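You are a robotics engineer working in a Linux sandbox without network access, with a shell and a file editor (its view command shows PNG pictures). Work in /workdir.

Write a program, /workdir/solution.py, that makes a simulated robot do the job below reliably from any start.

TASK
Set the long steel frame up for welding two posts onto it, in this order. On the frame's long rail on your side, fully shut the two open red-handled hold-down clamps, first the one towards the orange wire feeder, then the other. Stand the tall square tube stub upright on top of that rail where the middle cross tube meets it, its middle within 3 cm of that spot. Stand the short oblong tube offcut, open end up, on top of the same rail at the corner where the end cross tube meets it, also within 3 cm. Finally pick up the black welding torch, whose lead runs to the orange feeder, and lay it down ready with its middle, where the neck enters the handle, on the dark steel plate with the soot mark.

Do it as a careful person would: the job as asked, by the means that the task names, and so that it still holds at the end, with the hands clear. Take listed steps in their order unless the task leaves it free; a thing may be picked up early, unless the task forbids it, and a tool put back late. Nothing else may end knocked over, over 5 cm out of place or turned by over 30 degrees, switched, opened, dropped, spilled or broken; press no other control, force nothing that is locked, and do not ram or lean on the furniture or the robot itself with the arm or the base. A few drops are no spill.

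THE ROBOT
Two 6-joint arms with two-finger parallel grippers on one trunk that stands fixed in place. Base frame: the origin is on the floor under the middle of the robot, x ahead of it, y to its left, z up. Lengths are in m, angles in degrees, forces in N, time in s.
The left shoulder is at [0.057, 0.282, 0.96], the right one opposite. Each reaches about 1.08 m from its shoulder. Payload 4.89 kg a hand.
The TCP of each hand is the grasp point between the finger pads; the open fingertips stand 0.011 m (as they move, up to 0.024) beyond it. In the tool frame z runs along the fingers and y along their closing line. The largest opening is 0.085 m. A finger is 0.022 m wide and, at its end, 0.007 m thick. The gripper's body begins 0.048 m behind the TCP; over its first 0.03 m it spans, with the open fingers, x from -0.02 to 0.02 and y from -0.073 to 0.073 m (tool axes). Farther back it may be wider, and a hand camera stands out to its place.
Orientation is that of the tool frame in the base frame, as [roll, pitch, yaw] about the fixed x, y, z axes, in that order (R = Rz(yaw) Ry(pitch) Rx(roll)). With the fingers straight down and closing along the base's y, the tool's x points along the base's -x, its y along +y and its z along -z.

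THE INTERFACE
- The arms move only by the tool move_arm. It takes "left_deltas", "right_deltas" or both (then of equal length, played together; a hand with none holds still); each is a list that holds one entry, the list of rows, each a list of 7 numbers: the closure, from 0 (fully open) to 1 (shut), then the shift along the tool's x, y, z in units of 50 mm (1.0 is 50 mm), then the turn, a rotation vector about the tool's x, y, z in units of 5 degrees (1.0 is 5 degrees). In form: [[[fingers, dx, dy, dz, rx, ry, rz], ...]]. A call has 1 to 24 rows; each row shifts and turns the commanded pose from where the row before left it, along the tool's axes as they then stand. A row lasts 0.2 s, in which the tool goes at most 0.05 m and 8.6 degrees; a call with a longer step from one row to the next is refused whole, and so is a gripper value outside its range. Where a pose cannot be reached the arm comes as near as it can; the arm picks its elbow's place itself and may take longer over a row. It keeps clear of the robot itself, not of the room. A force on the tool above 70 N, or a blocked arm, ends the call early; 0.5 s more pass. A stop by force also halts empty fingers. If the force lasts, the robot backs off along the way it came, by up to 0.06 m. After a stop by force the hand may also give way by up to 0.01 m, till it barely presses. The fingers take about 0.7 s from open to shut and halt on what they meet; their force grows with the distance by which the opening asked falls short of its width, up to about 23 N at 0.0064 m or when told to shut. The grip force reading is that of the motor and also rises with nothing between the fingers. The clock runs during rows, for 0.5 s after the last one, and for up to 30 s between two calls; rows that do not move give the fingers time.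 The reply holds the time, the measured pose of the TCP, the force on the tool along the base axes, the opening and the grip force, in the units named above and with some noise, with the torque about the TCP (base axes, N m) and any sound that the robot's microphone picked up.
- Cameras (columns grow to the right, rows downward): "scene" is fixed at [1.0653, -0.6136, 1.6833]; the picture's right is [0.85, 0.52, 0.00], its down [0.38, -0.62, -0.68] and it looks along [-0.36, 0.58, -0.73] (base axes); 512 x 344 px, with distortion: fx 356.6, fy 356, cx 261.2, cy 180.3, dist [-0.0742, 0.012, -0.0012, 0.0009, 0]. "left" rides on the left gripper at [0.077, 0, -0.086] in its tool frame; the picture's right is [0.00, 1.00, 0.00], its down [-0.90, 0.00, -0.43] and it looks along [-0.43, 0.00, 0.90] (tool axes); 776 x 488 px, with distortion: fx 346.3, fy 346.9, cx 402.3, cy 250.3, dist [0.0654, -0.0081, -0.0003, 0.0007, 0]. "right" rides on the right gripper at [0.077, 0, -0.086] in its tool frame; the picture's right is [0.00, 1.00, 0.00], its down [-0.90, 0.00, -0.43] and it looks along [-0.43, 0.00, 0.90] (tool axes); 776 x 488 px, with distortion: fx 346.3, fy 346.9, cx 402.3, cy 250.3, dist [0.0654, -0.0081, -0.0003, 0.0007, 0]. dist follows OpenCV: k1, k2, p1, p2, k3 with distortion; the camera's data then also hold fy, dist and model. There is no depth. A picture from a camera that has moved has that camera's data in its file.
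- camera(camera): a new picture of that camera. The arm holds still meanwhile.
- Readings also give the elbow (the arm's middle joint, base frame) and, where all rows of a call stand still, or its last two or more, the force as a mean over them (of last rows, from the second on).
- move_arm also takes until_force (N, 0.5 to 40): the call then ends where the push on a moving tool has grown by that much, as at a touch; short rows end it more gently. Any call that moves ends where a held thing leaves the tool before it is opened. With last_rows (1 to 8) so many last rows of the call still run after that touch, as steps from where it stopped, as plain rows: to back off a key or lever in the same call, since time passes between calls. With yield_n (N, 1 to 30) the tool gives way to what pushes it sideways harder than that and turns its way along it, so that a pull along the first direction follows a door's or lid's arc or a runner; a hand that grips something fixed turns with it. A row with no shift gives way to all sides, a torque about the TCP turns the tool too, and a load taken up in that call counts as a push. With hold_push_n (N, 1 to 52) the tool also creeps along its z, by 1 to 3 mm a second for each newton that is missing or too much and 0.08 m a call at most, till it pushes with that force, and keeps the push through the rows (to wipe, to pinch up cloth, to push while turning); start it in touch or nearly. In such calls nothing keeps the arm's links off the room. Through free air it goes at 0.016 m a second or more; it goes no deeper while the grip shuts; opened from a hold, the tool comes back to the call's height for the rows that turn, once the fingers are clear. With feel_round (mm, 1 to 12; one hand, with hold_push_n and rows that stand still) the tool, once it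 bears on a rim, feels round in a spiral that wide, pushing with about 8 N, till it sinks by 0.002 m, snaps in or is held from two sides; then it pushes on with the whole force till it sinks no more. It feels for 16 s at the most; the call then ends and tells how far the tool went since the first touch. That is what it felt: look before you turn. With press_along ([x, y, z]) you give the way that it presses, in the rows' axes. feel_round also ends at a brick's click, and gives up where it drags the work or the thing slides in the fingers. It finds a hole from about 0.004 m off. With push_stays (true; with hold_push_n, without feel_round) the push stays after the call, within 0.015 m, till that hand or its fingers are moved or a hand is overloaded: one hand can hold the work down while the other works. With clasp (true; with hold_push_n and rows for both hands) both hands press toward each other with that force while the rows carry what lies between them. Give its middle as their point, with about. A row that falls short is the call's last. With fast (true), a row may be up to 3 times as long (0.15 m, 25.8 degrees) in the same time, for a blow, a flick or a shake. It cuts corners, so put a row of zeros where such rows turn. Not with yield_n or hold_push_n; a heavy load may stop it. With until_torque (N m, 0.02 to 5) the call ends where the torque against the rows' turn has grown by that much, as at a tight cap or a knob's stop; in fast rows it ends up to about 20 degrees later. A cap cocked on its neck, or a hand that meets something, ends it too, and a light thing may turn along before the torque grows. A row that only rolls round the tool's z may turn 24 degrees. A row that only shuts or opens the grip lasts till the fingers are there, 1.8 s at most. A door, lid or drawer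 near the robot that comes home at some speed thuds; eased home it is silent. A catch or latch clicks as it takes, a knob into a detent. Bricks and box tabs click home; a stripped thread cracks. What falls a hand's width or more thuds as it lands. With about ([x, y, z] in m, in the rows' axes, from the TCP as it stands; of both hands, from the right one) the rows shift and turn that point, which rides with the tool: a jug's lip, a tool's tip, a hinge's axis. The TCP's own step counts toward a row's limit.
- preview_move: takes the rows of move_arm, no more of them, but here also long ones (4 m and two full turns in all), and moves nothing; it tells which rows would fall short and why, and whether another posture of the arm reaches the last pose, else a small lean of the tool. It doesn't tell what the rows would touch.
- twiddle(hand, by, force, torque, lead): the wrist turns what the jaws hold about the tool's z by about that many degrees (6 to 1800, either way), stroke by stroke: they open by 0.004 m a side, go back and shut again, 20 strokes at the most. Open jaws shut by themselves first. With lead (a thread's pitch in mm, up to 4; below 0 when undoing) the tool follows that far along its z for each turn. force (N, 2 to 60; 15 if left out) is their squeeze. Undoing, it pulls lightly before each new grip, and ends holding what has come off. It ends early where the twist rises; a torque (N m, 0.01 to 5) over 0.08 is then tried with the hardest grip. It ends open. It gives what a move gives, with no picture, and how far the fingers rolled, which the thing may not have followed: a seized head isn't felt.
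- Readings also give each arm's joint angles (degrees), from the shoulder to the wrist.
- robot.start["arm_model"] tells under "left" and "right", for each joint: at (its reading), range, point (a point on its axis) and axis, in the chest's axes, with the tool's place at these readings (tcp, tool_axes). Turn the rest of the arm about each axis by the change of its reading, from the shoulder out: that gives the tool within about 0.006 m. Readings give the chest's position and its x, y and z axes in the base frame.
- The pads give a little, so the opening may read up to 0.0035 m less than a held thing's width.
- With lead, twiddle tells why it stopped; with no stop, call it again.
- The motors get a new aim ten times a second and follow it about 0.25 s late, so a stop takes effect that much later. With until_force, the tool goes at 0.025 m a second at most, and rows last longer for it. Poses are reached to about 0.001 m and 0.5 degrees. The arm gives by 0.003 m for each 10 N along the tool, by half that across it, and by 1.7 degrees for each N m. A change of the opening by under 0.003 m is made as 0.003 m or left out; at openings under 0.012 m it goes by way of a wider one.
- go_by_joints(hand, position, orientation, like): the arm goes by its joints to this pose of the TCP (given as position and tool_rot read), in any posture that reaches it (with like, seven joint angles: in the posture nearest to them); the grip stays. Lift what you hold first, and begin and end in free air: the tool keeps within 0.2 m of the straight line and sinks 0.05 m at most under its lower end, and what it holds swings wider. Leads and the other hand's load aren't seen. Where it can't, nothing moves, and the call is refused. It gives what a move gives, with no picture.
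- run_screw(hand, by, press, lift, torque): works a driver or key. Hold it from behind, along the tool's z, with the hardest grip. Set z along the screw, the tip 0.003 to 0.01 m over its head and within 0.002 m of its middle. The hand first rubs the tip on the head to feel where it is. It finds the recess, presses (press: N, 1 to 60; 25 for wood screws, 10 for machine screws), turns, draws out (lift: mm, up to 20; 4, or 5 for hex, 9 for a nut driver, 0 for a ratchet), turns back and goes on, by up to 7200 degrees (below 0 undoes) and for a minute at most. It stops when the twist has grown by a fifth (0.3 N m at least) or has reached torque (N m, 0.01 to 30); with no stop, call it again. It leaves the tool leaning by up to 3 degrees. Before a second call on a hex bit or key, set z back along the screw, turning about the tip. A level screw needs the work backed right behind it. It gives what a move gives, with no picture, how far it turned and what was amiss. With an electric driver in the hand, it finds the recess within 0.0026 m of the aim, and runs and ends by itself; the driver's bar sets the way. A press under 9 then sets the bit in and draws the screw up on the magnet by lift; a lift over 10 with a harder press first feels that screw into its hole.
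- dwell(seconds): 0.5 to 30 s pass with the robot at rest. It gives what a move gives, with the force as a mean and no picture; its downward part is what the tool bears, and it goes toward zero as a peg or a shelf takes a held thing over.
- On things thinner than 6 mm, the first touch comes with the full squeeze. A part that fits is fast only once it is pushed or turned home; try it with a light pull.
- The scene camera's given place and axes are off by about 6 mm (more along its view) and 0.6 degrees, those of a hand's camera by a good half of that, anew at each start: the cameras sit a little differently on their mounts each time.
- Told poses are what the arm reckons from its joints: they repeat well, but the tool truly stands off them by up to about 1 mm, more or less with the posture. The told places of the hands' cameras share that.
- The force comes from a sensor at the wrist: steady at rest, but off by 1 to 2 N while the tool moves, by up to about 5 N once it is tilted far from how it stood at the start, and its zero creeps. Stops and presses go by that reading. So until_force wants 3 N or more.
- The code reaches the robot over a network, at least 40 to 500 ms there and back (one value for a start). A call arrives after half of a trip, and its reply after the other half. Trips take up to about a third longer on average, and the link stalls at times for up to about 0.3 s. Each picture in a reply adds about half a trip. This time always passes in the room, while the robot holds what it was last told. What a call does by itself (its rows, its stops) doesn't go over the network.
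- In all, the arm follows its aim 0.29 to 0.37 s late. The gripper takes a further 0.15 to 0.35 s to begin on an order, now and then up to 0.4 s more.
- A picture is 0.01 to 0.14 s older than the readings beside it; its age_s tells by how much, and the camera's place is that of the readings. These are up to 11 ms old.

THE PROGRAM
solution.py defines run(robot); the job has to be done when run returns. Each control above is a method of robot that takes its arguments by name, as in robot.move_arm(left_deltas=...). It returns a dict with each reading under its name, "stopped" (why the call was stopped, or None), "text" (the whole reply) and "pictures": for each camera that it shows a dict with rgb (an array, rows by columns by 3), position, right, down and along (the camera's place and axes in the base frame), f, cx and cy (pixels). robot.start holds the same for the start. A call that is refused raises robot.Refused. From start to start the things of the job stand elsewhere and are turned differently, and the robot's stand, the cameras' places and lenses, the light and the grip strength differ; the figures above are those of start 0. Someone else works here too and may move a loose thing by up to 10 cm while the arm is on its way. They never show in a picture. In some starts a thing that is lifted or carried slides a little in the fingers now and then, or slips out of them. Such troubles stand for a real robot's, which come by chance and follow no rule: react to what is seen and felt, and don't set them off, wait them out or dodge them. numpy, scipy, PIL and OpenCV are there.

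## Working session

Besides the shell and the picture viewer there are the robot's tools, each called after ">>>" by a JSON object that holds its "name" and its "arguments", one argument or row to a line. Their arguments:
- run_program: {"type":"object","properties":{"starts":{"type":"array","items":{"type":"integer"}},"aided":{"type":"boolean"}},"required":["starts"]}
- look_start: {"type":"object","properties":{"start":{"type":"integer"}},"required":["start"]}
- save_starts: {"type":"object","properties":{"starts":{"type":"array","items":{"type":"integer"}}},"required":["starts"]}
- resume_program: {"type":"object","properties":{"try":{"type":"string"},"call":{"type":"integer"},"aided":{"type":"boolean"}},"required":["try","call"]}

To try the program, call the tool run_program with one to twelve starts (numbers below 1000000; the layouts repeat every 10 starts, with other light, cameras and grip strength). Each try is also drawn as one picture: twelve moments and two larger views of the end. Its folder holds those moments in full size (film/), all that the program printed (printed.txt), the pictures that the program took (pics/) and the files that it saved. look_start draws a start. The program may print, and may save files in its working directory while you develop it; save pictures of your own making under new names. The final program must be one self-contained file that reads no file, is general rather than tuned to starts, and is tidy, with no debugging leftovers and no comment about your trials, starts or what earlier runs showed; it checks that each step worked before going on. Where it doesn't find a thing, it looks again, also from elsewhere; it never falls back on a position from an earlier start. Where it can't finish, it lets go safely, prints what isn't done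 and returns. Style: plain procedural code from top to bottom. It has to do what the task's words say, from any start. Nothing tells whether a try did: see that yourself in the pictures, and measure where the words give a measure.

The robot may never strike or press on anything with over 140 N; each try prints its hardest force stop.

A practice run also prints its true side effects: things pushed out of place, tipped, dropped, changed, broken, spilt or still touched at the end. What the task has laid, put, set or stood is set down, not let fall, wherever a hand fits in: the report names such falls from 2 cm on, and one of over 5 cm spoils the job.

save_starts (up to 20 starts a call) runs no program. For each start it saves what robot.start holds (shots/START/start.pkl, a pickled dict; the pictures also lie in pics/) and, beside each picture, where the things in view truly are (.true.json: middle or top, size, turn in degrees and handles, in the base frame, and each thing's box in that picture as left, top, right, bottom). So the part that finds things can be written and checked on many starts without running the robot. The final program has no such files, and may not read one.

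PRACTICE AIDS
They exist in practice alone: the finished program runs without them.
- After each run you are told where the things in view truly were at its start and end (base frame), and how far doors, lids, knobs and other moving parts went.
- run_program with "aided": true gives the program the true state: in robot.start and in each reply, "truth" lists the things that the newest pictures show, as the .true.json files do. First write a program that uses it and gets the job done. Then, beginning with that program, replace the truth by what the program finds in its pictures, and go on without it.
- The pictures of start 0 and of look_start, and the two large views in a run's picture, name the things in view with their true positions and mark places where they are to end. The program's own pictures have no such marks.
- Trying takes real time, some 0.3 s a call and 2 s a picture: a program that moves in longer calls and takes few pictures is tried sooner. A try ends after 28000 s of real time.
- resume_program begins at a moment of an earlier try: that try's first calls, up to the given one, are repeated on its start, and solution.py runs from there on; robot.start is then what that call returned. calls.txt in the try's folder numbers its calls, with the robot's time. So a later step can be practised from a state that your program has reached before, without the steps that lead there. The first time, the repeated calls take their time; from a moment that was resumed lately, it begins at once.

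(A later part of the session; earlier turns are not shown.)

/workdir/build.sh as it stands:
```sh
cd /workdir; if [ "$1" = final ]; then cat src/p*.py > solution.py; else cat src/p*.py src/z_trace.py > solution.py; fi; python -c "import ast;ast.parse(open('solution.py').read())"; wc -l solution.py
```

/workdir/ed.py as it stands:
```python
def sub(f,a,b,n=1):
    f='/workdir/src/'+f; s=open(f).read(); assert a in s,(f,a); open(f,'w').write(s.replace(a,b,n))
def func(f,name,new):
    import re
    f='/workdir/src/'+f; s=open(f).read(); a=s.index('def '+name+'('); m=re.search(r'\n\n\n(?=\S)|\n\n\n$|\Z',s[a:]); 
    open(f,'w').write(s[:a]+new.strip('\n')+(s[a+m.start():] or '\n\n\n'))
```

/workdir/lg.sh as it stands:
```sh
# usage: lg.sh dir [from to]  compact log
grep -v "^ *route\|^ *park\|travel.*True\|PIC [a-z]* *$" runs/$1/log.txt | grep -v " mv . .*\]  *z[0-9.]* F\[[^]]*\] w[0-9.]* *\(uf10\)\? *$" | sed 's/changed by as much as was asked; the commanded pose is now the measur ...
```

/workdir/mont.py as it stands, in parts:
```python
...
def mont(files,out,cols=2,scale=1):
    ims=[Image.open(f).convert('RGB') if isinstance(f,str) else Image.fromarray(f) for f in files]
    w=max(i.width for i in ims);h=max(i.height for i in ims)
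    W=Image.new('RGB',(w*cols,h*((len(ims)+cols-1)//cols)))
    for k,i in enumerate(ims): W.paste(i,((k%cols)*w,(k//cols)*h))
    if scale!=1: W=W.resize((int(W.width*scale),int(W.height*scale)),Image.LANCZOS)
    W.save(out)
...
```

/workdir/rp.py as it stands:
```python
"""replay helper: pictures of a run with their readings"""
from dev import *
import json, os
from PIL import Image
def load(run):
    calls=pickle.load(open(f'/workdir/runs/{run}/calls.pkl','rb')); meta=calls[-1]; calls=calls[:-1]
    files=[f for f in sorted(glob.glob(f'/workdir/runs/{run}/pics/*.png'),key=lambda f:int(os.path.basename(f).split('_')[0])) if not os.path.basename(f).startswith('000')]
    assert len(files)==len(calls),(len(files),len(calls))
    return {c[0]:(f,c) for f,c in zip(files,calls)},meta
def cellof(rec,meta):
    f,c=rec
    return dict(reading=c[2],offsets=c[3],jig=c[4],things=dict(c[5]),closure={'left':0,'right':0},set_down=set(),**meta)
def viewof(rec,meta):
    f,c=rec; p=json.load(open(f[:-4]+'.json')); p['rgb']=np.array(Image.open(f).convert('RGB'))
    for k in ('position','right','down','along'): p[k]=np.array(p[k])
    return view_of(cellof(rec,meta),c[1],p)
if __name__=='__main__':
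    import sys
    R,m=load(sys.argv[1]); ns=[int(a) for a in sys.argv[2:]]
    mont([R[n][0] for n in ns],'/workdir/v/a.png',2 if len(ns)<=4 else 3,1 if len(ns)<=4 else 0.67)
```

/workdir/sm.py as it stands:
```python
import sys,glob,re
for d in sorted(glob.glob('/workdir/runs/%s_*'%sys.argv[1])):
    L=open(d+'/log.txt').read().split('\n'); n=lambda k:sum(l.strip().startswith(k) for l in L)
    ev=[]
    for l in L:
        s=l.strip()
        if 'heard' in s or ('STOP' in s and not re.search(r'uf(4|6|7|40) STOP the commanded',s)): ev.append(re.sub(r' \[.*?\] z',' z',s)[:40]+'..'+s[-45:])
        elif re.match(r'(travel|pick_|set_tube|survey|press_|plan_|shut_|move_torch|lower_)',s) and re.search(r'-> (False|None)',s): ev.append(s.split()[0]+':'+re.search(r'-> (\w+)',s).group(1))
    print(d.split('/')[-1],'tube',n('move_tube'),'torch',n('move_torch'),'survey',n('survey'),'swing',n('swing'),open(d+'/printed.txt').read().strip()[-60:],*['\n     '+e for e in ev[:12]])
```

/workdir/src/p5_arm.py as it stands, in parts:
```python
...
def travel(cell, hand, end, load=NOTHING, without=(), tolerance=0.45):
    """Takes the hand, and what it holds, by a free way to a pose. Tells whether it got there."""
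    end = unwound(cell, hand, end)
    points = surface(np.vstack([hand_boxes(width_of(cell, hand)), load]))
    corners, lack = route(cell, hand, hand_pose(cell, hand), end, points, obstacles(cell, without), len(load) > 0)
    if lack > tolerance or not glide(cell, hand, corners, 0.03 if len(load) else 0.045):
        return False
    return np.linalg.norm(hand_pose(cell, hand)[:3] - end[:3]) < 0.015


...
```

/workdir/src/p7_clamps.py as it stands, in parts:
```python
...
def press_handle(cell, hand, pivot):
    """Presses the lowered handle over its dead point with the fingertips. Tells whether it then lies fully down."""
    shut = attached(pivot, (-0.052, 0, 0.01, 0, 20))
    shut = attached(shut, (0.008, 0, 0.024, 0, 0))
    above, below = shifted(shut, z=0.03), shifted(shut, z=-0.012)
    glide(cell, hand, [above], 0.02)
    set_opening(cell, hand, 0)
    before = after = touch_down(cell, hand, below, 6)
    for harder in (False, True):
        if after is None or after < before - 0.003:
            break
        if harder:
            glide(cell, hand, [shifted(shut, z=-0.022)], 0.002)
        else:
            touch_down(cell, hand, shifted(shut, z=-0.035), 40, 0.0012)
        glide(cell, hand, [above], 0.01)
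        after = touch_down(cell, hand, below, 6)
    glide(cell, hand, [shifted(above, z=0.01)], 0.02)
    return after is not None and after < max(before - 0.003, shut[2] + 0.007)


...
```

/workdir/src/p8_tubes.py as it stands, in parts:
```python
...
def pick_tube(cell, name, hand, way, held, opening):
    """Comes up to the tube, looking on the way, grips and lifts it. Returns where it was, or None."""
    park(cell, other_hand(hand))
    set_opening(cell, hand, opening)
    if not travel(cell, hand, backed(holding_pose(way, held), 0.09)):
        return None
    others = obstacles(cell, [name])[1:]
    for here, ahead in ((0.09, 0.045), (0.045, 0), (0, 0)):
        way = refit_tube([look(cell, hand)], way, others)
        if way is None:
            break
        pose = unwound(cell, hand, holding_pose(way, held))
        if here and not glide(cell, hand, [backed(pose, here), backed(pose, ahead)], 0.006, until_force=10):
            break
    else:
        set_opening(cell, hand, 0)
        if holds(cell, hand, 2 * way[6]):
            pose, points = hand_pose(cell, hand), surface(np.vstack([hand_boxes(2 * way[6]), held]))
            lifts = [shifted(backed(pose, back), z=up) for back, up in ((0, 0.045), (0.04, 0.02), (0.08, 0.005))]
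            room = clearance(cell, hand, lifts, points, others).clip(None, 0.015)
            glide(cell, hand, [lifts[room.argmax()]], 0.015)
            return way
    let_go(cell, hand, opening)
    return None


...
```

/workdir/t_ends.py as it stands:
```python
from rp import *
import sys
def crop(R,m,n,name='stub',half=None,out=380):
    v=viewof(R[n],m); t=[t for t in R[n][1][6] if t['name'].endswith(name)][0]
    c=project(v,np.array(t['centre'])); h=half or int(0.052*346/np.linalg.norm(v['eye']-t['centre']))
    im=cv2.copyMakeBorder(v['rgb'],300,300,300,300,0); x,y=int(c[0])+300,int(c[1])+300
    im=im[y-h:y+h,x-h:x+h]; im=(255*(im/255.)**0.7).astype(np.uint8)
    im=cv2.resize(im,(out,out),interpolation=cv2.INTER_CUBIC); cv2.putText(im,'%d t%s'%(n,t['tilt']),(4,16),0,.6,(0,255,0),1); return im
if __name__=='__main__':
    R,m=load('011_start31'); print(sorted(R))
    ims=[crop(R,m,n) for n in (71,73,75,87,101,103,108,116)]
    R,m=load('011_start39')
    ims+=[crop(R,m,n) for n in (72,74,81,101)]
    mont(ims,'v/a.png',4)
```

View /workdir/v/a.png

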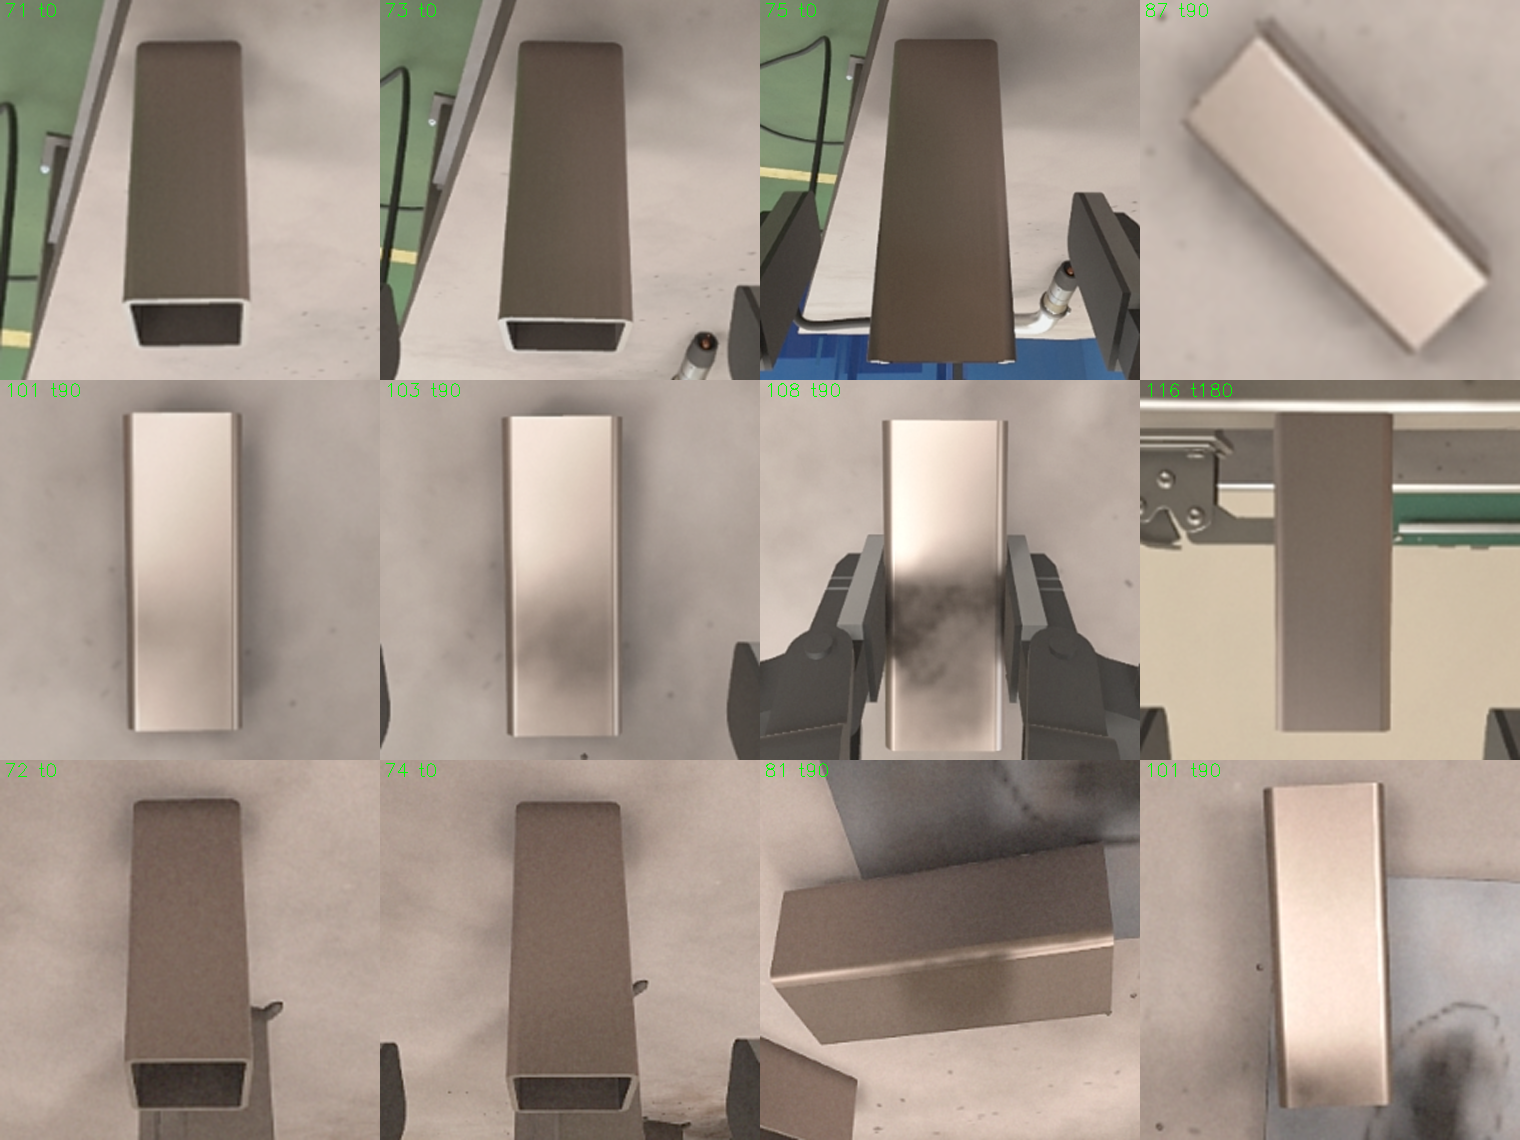

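```bash
cd /workdir && cat > t_e2.py <<'E'
from t_ends import *
def enh(im):
    g=cv2.GaussianBlur(im.astype(np.float32).mean(2),(0,0),3); b=cv2.GaussianBlur(g,(0,0),18); return np.dstack([np.clip(128+2200*(g-b)/(b+5),0,255).astype(np.uint8)]*3)
R,m=load('011_start31'); R2,m2=load('011_start41')
ims=[enh(crop(R,m,n)) for n in (73,75,103,116)]
def best(R,m,ns):
    o=[]
    for n in ns:
        t=[t for t in R[n][1][6] if t['name'].endswith('stub')]
        if t and abs(R[n][1][2][R[n][1][1]+'_position'][1]+.05)<.25: o.append(crop(R,m,n,half=40))
    return o[:4]
ims+=best(R,m,[138,140,142,145,147,149,164,166,168,171,173,175]); ims+=best(R2,m2,sorted(R2)[-15:])
mont(ims,'v/a.png',4)
E
python t_e2.py && echo ok
```

```text
ok
```

View /workdir/v/a.png

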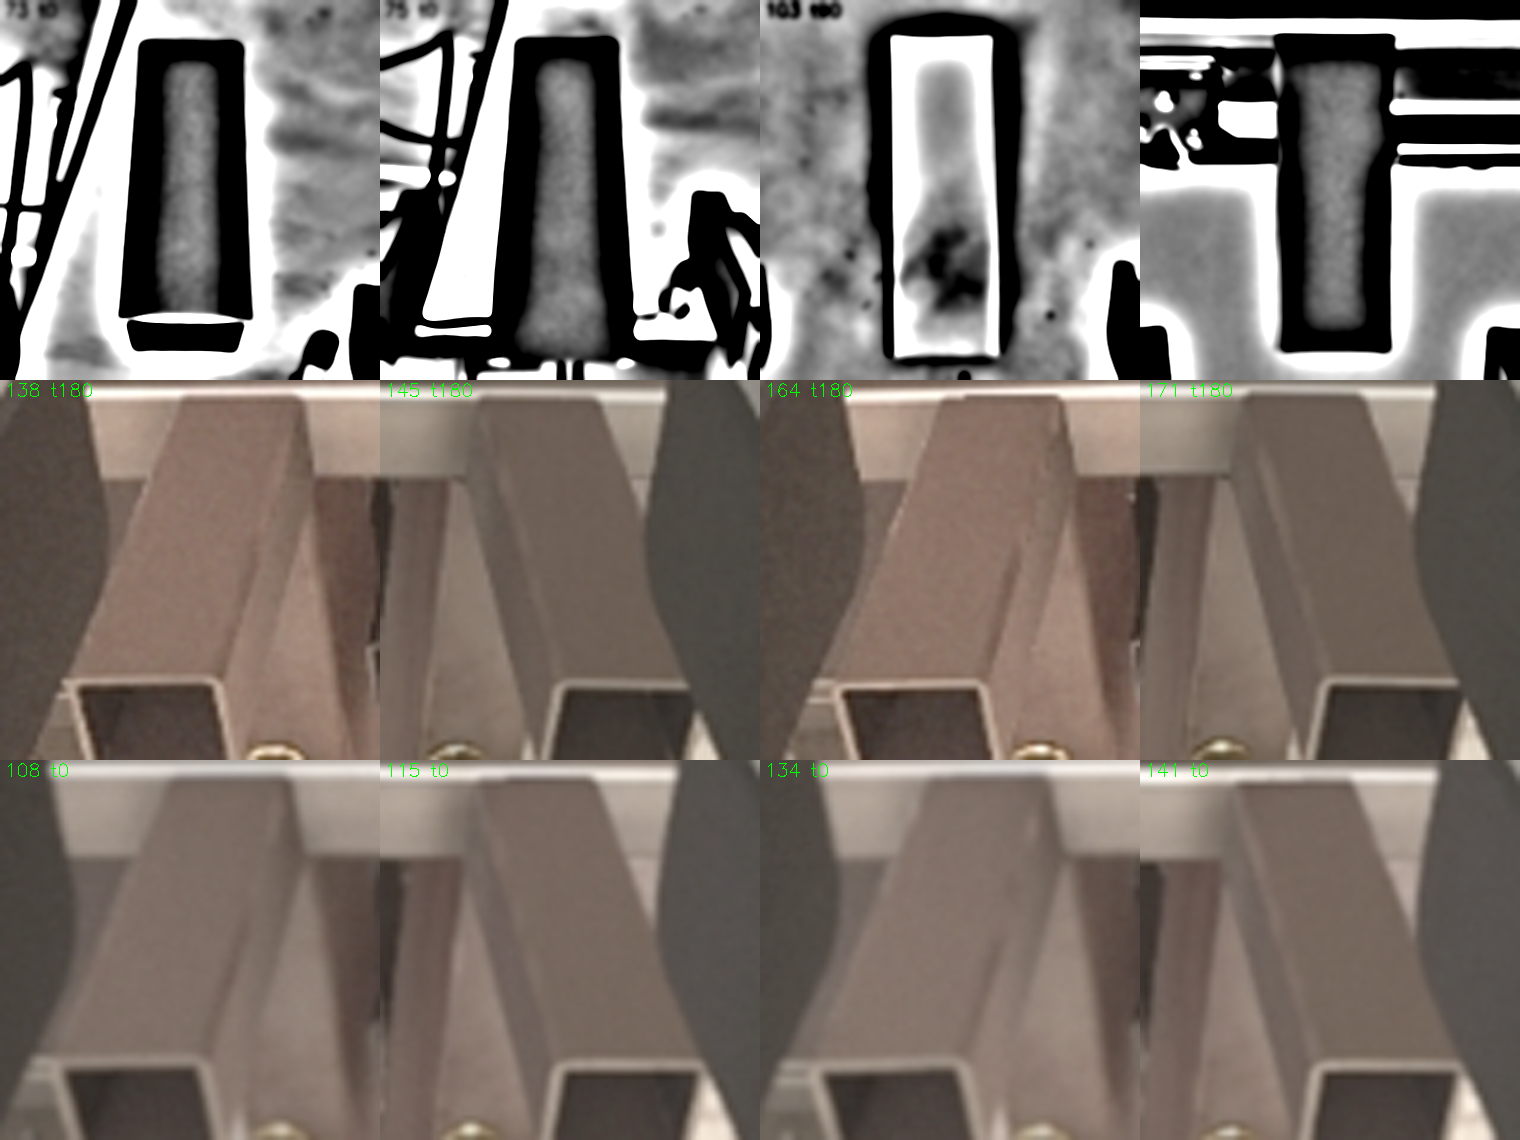

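```bash
cd /workdir && python - <<'E'
import sys; sys.path.insert(0,'/workdir')
from ed import *
sub('p8_tubes.py','((0, 0.045), (0.04, 0.02), (0.08, 0.005))','((0, 0.06), (0.04, 0.03), (0.08, 0.005))')
sub('p5_arm.py','0.03 if len(load) else 0.045','0.015 if len(load) else 0.045')
sub('p7_clamps.py','z=-0.035), 40, 0.0012)','z=-0.035), 30, 0.0012)')
E
sh build.sh; grep -h "side effects\|thud" runs/007_start*/printed.txt | cut -c1-200 | head; sh lg.sh 011_start42 | grep -v "search\|grip_seen" | sed -n '/stand_tube offcut/,/lay_torch/p' | cut -c1-190
```

```text
1275 solution.py
right t 69.3 pos [ 0.6928 -0.05    1.0947] err [-0.2012  0.      0.0597] rot [-0.1 -0.   0.2] F [-0.7, 0.6, -0.5] T [-0.09, -0.18, -0.06] w 0.0 stop stopped in row 24 (right hand): the held thing left
left t 100.1 pos [ 0.7452 -0.0782  1.0585] err [-0.1988 -0.5442  0.0585] rot [-0.1 -0.4 -2.4] F [-1.0, 0.2, 0.3] T [-0.04, -0.09, 0.02] w 0.0 stop stopped in row 13 (left hand): the held thing left th
 stand_tube offcut -> True 14s
  plan_tube offcut -> (left [.821 -.244 .776 340 0 .030 .015 .018] [.000 0 -.018 0 -44 .030 .015 .018] .070) 2s
  move_tube -> None 12s
   pick_tube offcut left [.821 -.244 .776 340 0 .030 .015 .018] [.000 0 -.018 0 -44 .030 .015 .018] .070 -> [.823 -.242 .777 340 0 .030 .015 .018]
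    #94 PIC left offcut[.822, -.241, .777]/71.0/0 in hand [-.001 .002 -.107 -19 44]
    #96 PIC left offcut[.822, -.241, .777]/71.0/0 in hand [-.002 .001 -.061 -20 44]
    #98 PIC left offcut[.822, -.241, .777]/71.0/0 in hand [-.002 .002 -.017 -20 44]
   seen_in_hand left [.000 0 -.018 0 -44 .030 .015 .018] -> [-.001 0 -.020 0 -46 .030 .015 .018]
    #101 PIC left offcut[.822, -.242, .822]/7.0/0 in hand [-.001 0 -.017 -20 44]
   set_tube_down offcut left [-.001 0 -.020 0 -46 .030 .015 .018] -> True 9s
    seen_in_hand left [-.001 0 -.020 0 -46 .030 .015 .018] -> [-.014 0 -.032 0 -54 .030 .015 .018]
     #104 PIC left offcut[.999, .415, .982]/9.0/7 in hand [-.009 0 -.025 -.283 46]
    seen_in_hand left [-.014 0 -.032 0 -54 .030 .015 .018] -> [-.011 .001 -.041 0 -56 .030 .015 .018]
     #106 PIC left offcut[.995, .416, .998]/9.0/16 in hand [-.010 0 -.025 -.288 55]
    seen_in_hand left [-.011 .001 -.041 0 -56 .030 .015 .018] -> [-.011 .001 -.042 0 -56 .030 .015 .018]
     #108 PIC left offcut[.986, .415, 1.001]/9.0/17 in hand [-.010 0 -.026 -.271 55]
    #109 mv l t250 [.969 .414 .989] z.9885 F[-1.6, 1.3, 1.3] w.0299 uf4 STOP  
    seen_in_hand left [-.011 .001 -.042 0 -56 .030 .015 .018] -> [-.011 -.001 -.043 0 -56 .030 .015 .018]
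     #110 PIC left offcut[.985, .414, .966]/9.0/18 in hand [-.010 0 -.026 .068 56]
   #113 PIC left offcut[.985, .414, .957]/9.0/0 in hand [-.017 0 -.111 .232 56]
 lay_torch  -> True 26s
 stand_tube offcut -> True
```

>>> {"name": "run_program", "arguments": {
  "starts": [31,39],
  "aided": true
}}

```text
start 31: the program ran to its end; ended at 401 s after 156 calls; force stops 1, the hardest at 70 N; side effects: none; picture: runs/012_start31/film.png
truly, at the start (base frame, m): plain rail near clamp middle [0.807, 0.197, 0.984], turned to 62.0 degrees (shut 0.0, open 62.0); plain rail far clamp middle [0.811, -0.284, 0.984], turned to 62.0 degrees (shut 0.0, open 62.0); square tube stub middle [0.617, -0.602, 0.8], turned 18.0 degrees; part-welded steel frame middle [0.999, -0.256, 0.91], turned 180.0 degrees; tube offcut middle [0.742, -0.128, 0.777], turned 165.0 degrees; black welding torch middle [0.707, 0.364, 0.773], turned 44.0 degrees; wide test plate middle [0.74, 0.019, 0.762], turned -60.0 degrees; plain rail far clamp bar middle [0.84, -0.284, 0.996], turned to 90.0 degrees (shut 0.0, open 90.0); plain rail near clamp bar middle [0.837, 0.197, 0.996], turned to 90.0 degrees (shut 0.0, open 90.0); used gas nozzle middle [0.74, 0.179, 0.774], turned 44.0 degrees
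truly, at the end (base frame, m): plain rail near clamp middle [0.787, 0.197, 0.962], turned to -0.0 degrees (shut 0.0, open 62.0); plain rail far clamp middle [0.791, -0.284, 0.962], turned to -0.0 degrees (shut 0.0, open 62.0); square tube stub middle [0.897, -0.047, 0.98], turned 90.0 degrees; part-welded steel frame middle [0.999, -0.256, 0.91], turned 180.0 degrees; tube offcut middle [0.897, 0.471, 0.957], turned 180.0 degrees; black welding torch middle [0.772, 0.044, 0.772], turned 46.0 degrees; wide test plate middle [0.74, 0.019, 0.762], turned -60.0 degrees; orange wire feeder volts dial middle [0.368, 0.742, 0.94], turned to -0.0 degrees (shut -50.0, open 55.0)
truly, parts that move: plain rail near clamp turns from 0 (shut) to 62 (open) degrees: 62 at the start, -0 to 62 on the way, -0 at the end; plain rail far clamp turns from 0 (shut) to 62 (open) degrees: 62 at the start, -0 to 62 on the way, -0 at the end; plain rail far clamp bar turns from 0 (shut) to 90 (open) degrees: 90 at the start, 0 to 90 on the way, 0 at the end; plain rail near clamp bar turns from 0 (shut) to 90 (open) degrees: 90 at the start, 0 to 90 on the way, 0 at the end; cross tube clamp bar turns from 0 (shut) to 90 (open) degrees: 0 at the start, 0 to 0 on the way, 0 at the end; cross tube clamp turns from 0 (shut) to 62 (open) degrees: -0 at the start, -0 to -0 on the way, -0 at the end; end tube clamp turns from 0 (shut) to 62 (open) degrees: -0 at the start, -0 to -0 on the way, -0 at the end; end tube clamp bar turns from 0 (shut) to 90 (open) degrees: 0 at the start, 0 to 0 on the way, 0 at the end
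All steps are done.

start 39: the program ran to its end; ended at 419 s after 157 calls; force stops 1, the hardest at 70 N; side effects: none; picture: runs/012_start39/film.png
truly, at the start (base frame, m): plain rail near clamp middle [0.857, 0.197, 0.984], turned to 62.0 degrees (shut 0.0, open 62.0); plain rail far clamp middle [0.861, -0.284, 0.984], turned to 62.0 degrees (shut 0.0, open 62.0); square tube stub middle [0.786, -0.339, 0.8], turned -63.0 degrees; part-welded steel frame middle [1.049, -0.256, 0.91], turned 180.0 degrees; tube offcut middle [0.81, -0.13, 0.777], turned 131.0 degrees; black welding torch middle [0.757, 0.364, 0.773], turned 44.0 degrees; wide test plate middle [0.689, -0.002, 0.762], turned -85.0 degrees; plain rail far clamp bar middle [0.89, -0.284, 0.996], turned to 90.0 degrees (shut 0.0, open 90.0)
truly, at the end (base frame, m): plain rail near clamp middle [0.837, 0.197, 0.962], turned to -0.0 degrees (shut 0.0, open 62.0); plain rail far clamp middle [0.841, -0.284, 0.962], turned to -0.0 degrees (shut 0.0, open 62.0); square tube stub middle [0.949, -0.045, 0.98], turned -90.0 degrees; part-welded steel frame middle [1.049, -0.256, 0.91], turned 180.0 degrees; tube offcut middle [0.946, 0.472, 0.957], turned 180.0 degrees; black welding torch middle [0.724, 0.023, 0.772], turned 45.0 degrees; wide test plate middle [0.689, -0.002, 0.762], turned -85.0 degrees; orange wire feeder volts dial middle [0.418, 0.742, 0.94], turned to -0.0 degrees (shut -50.0, open 55.0); orange wire feeder trigger mode switch middle [0.418, 0.74, 0.872], turned to -35.0 degrees (shut -35.0, open 35.0)
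truly, parts that move: plain rail near clamp turns from 0 (shut) to 62 (open) degrees: 62 at the start, -0 to 62 on the way, -0 at the end; plain rail far clamp turns from 0 (shut) to 62 (open) degrees: 62 at the start, -0 to 62 on the way, -0 at the end; plain rail far clamp bar turns from 0 (shut) to 90 (open) degrees: 90 at the start, 0 to 90 on the way, 0 at the end; plain rail near clamp bar turns from 0 (shut) to 90 (open) degrees: 90 at the start, 0 to 90 on the way, 0 at the end; cross tube clamp bar turns from 0 (shut) to 90 (open) degrees: 0 at the start, 0 to 0 on the way, 0 at the end; end tube clamp turns from 0 (shut) to 62 (open) degrees: -0 at the start, -0 to -0 on the way, -0 at the end; orange wire feeder volts dial turns from -50 (shut) to 55 (open) degrees: -0 at the start, -0 to -0 on the way, -0 at the end; orange wire feeder trigger mode switch turns from -35 (shut) to 35 (open) degrees: -35 at the start, -35 to -35 on the way, -35 at the end
All steps are done.
```

```bash
cd /workdir && python sm.py 012; grep -h "uf6\|uf30" runs/012_start3[19]/log.txt | cut -c1-130;  for s in 31 39; do grep -B3 -A4 "held thing" runs/012_start$s/log.txt | grep "mv\|PIC" | cut -c1-150; done
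```

```text
012_start31 tube 2 torch 1 survey 3 swing 2 All steps are done. 
     #23 mv l t52 z0.9980 F[-0.8, -1.9, 4.3] .. the row's line, as far along as the tool got 
     #48 mv r t102 z0.9978 F[0.4, 0.6, 4.4] w.. the row's line, as far along as the tool got 
     #51 mv r t109 z0.9917 F[-0.9, 1.4, 3.8] ..); the commanded pose is now the measured one
012_start39 tube 2 torch 1 survey 3 swing 2 All steps are done. 
     #23 mv l t56 z0.9985 F[0.4, -2.4, 4.3] w.. the row's line, as far along as the tool got 
     #48 mv r t110 z0.9988 F[0.8, -0.5, 3.5] .. the row's line, as far along as the tool got 
     #51 mv r t118 z0.9927 F[-0.4, -1.0, 3.1]..); the commanded pose is now the measured one
   #22 mv l t48 [0.765 0.197 0.998] z0.9981 F[-0.5, -0.6, 2.0] w0.0000 uf6 STOP the commanded pose now lies on the row's line, as 
   #23 mv l t52 [0.764 0.197 0.998] z0.9980 F[-0.8, -1.9, 4.3] w0.0000 uf30 STOP the commanded pose now lies on the row's line, as
   #25 mv l t56 [0.765 0.198 0.998] z0.9983 F[-0.7, -0.7, 1.4] w0.0000 uf6 STOP the commanded pose now lies on the row's line, as 
   #28 mv l t64 [0.766 0.197 0.992] z0.9924 F[-0.8, -0.3, 1.0] w0.0000 uf6 STOP the commanded pose now lies on the row's line, as 
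   #47 mv r t98 [0.768 -0.284 0.998] z0.9979 F[0.4, 0.5, 2.0] w0.0000 uf6 STOP the commanded pose now lies on the row's line, as f
   #48 mv r t102 [0.768 -0.284 0.998] z0.9978 F[0.4, 0.6, 4.4] w0.0000 uf30 STOP the commanded pose now lies on the row's line, as
   #50 mv r t106 [0.767 -0.283 0.998] z0.9982 F[0.8, 0.5, 1.7] w0.0000 uf6 STOP the commanded pose now lies on the row's line, as 
   #53 mv r t114 [0.767 -0.283 0.992] z0.9919 F[0.4, 0.4, 1.4] w0.0000 uf6 STOP the commanded pose now lies on the row's line, as 
   #22 mv l t51 [0.815 0.198 0.999] z0.9987 F[0.8, -0.7, 1.3] w0.0000 uf6 STOP the commanded pose now lies on the row's line, as f
   #23 mv l t56 [0.814 0.198 0.999] z0.9985 F[0.4, -2.4, 4.3] w0.0000 uf30 STOP the commanded pose now lies on the row's line, as 
   #25 mv l t60 [0.816 0.197 0.999] z0.9988 F[0.6, -1.2, 1.3] w0.0000 uf6 STOP the commanded pose now lies on the row's line, as f
   #28 mv l t68 [0.816 0.198 0.993] z0.9929 F[1.1, -1.0, 0.6] w0.0000 uf6 STOP the commanded pose now lies on the row's line, as f
   #47 mv r t105 [0.816 -0.285 0.999] z0.9990 F[0.8, -1.6, 0.2] w0.0000 uf6 STOP the commanded pose now lies on the row's line, as
   #48 mv r t110 [0.817 -0.285 0.999] z0.9988 F[0.8, -0.5, 3.5] w0.0000 uf30 STOP the commanded pose now lies on the row's line, a
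   #50 mv r t114 [0.817 -0.284 0.999] z0.9988 F[2.0, -1.2, 0.8] w0.0000 uf6 STOP the commanded pose now lies on the row's line, as
   #53 mv r t123 [0.817 -0.285 0.993] z0.9927 F[0.7, -0.4, 0.8] w0.0000 uf6 STOP the commanded pose now lies on the row's line, as
```

```bash
cd /workdir && ls && wc -l src/*.py && cat build.sh && cat src/p0_head.py src/p1_geometry.py
```

```text
base_x.py
build.sh
dev.py
ds.py
ed.py
kin.py
lg.sh
mont.py
pics
rp.py
runs
shots
sm.py
solution.py
src
start0
t.py
t_e2.py
t_ends.py
t_fing.py
t_fing2.py
t_fit.py
t_fit2.py
t_fit3.py
t_jig.py
t_ov.py
t_p.py
t_plan.py
t_r.py
t_tube.py
tr.py
v
vis.py
   38 src/p0_head.py
  114 src/p1_geometry.py
  103 src/p2_pictures.py
  119 src/p3_models.py
  160 src/p4_find.py
  201 src/p5_arm.py
   87 src/p6_survey.py
   72 src/p7_clamps.py
  220 src/p8_tubes.py
  109 src/p9_torch.py
   52 src/z_trace.py
 1275 total
cd /workdir; if [ "$1" = final ]; then cat src/p*.py > solution.py; else cat src/p*.py src/z_trace.py > solution.py; fi; python -c "import ast;ast.parse(open('solution.py').read())"; wc -l solution.py
"""Sets a steel frame up for welding: shuts two clamps, stands two tubes on its rail, lays the torch ready."""
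import cv2
import numpy as np

SIDES = {'left': 1, 'right': -1}
FLIP = np.diag([-1.0, 1.0, -1.0])       # between the tool's axes and the hand's frame used here
FULL_OPENING = 0.085
FINGER_PARTS = 7            # the first so many of the hand's boxes can get into its camera's way
FAINT_EDGE = 0.02           # relative change of brightness per pixel that counts as half an edge
NOTHING = np.zeros((0, 8))

TUBES = {'stub': (0.03, 0.03, 0.08), 'offcut': (0.03, 0.06, 0.035)}
TUBE_WALL, TUBE_CORNER = 0.002, 0.003
PLATE = (0.15, 0.09, 0.004)

# The jig's frame: on top of the near rail where the middle cross tube meets it, y towards the feeder.
BENCH = -0.18
BENCH_EDGE = -0.3
STRIP = (-0.75, 0.7)                    # the stretch of bench along the rail on which loose things are sought
GOALS = {'stub': (0, 0, 0), 'offcut': (0, 0.517, 0)}
PIVOTS = {'near': (-0.079, 0.247, 0.016), 'far': (-0.075, -0.234, 0.016)}
OPEN_HANDLE = (-0.019, 0, 0.05)         # middle of the red grip, from the pivot
SHUT_HANDLE = (-0.043, 0, 0.008)

# The torch's frame: on the bench under the place where the neck enters the handle, x along the neck.
TORCH_RING = -0.096
TORCH_GRIP = (-0.06, 0, 0.032)
TORCH_REST = (-0.027, 0.009, 0)         # goes on the plate's middle, which then bears the head too
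TORCH_PARTS = [                         # cones, from (x, y, z, radius) to (x, y, z, radius)
    ((-0.007, 0, 0.034, 0.021), (-0.064, 0, 0.030, 0.0295)),
    ((-0.104, 0, 0.027, 0.0185), (-0.210, 0, 0.020, 0.0185)),
    ((-0.217, 0, 0.020, 0.014), (-0.260, 0, 0.017, 0.010)),
    ((0.003, 0, 0.034, 0.010), (0.041, 0, 0.034, 0.010)),
    ((0.041, 0, 0.034, 0.010), (0.064, 0.006, 0.031, 0.010)),
    ((0.064, 0.006, 0.031, 0.010), (0.087, 0.022, 0.026, 0.010)),
    ((0.087, 0.022, 0.026, 0.010), (0.150, 0.074, 0.009, 0.010))]


# ---------------------------------------------------------------- geometry
# A pose is (x, y, z, heading, tilt): a turn about the vertical, then a tilt about its own y.
# A box is a pose followed by its three half sizes.

def turn(axis, degrees):
    angle = np.radians(degrees)
    i, j = (axis + 1) % 3, (axis + 2) % 3
    matrix = np.zeros(np.shape(angle) + (3, 3))
    matrix[..., axis, axis] = 1
    matrix[..., i, i] = matrix[..., j, j] = np.cos(angle)
    matrix[..., j, i], matrix[..., i, j] = np.sin(angle), -np.sin(angle)
    return matrix


def axes_of(pose):
    pose = np.asarray(pose, float)
    return turn(2, pose[..., 3]) @ turn(1, -pose[..., 4])


def to_world(pose, points):
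    """Points given in the frame of a pose (or of each of many poses), in the base frame."""
    pose = np.asarray(pose, float)
    moved = np.atleast_2d(points) @ np.swapaxes(axes_of(pose), -1, -2) + pose[..., None, :3]
    return moved if np.ndim(points) > 1 else moved[..., 0, :]


def to_local(pose, points):
    pose = np.asarray(pose, float)
    moved = (np.atleast_2d(points) - pose[..., None, :3]) @ axes_of(pose)
    return moved if np.ndim(points) > 1 else moved[..., 0, :]


def attached(pose, parts):
    """Poses or boxes given in the frame of a pose, in the base frame."""
    placed = np.array(parts, float)
    placed[..., :3] = to_world(pose, placed[..., :3])
    placed[..., 3:5] += pose[3:5]
    return placed


def shifted(pose, x=0.0, y=0.0, z=0.0):
    return np.asarray(pose, float) + [x, y, z, 0, 0]


def wrap(angle, period=360):
    return (angle + period / 2) % period - period / 2


def unit(vectors):
    return vectors / (np.linalg.norm(vectors, axis=-1, keepdims=True) + 1e-12)


def grid(*ranges):
    return np.stack(np.meshgrid(*ranges, indexing='ij'), -1).reshape(-1, len(ranges)).astype(float)


def spread(reach, step):
    return step * np.arange(-round(reach / step), round(reach / step) + 1)


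def boxes_from(spans):
    """Upright boxes from rows of (x0, x1, y0, y1, z0, z1)."""
    spans = np.reshape(spans, (-1, 3, 2))
    return np.c_[spans.mean(2), np.zeros((len(spans), 2)), np.ptp(spans, axis=2) / 2]


def distances(boxes, points):
    """From each box to each point; below zero inside it."""
    beyond = np.abs(to_local(boxes, points)) - boxes[:, None, 5:]
    return np.linalg.norm(np.maximum(beyond, 0), axis=-1) + np.minimum(beyond.max(-1), 0)


def distance(boxes, points):
    """From each point to the nearest box."""
    return distances(boxes, np.reshape(points, (-1, 3))).min(0, initial=1).reshape(np.shape(points)[:-1])


def first_hit(boxes, eye, points):
    """The share of the way from the eye to each point at which a box is met; 1 where none is."""
    origin = to_local(boxes, eye[None])
    line = to_local(boxes, points) - origin + 1e-12
    one, other = (-boxes[:, None, 5:] - origin) / line, (boxes[:, None, 5:] - origin) / line
    enter, leave = np.minimum(one, other).max(-1), np.maximum(one, other).min(-1)
    return np.where((enter < leave) & (leave > 0), enter, 1).min(0, initial=1)


def surface(boxes, spacing=0.013):
    """Points spread over the faces of the boxes."""
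    points = []
    for box in boxes:
        cube = grid(*[np.linspace(-1, 1, int(2 * half / spacing) + 2) for half in box[5:]])
        points.append(to_world(box, cube[np.abs(cube).max(1) > 0.999] * box[5:]))
    return np.vstack(points)


def height_of(box):
    return 2 * (np.abs(axes_of(box)[..., 2, :]) * box[..., 5:]).sum(-1)


def lines(segments, spacing=0.004, weight=1):
    """Points along the segments, each followed by its segment's direction and by its weight."""
    rows = []
    for start, end in np.array(segments, float):
        count = max(2, round(np.linalg.norm(end - start) / spacing))
        share = (np.arange(count)[:, None] + 0.75) / (count + 0.5)
        rows.append(np.c_[start + share * (end - start), np.tile([*unit(end - start), weight], (count, 1))])
    return np.vstack(rows)


def rectangle(x0, x1, y0, y1, z):
    corners = [(x0, y0, z), (x1, y0, z), (x1, y1, z), (x0, y1, z)]
    return [(corners[k - 1], corners[k]) for k in range(4)]
```

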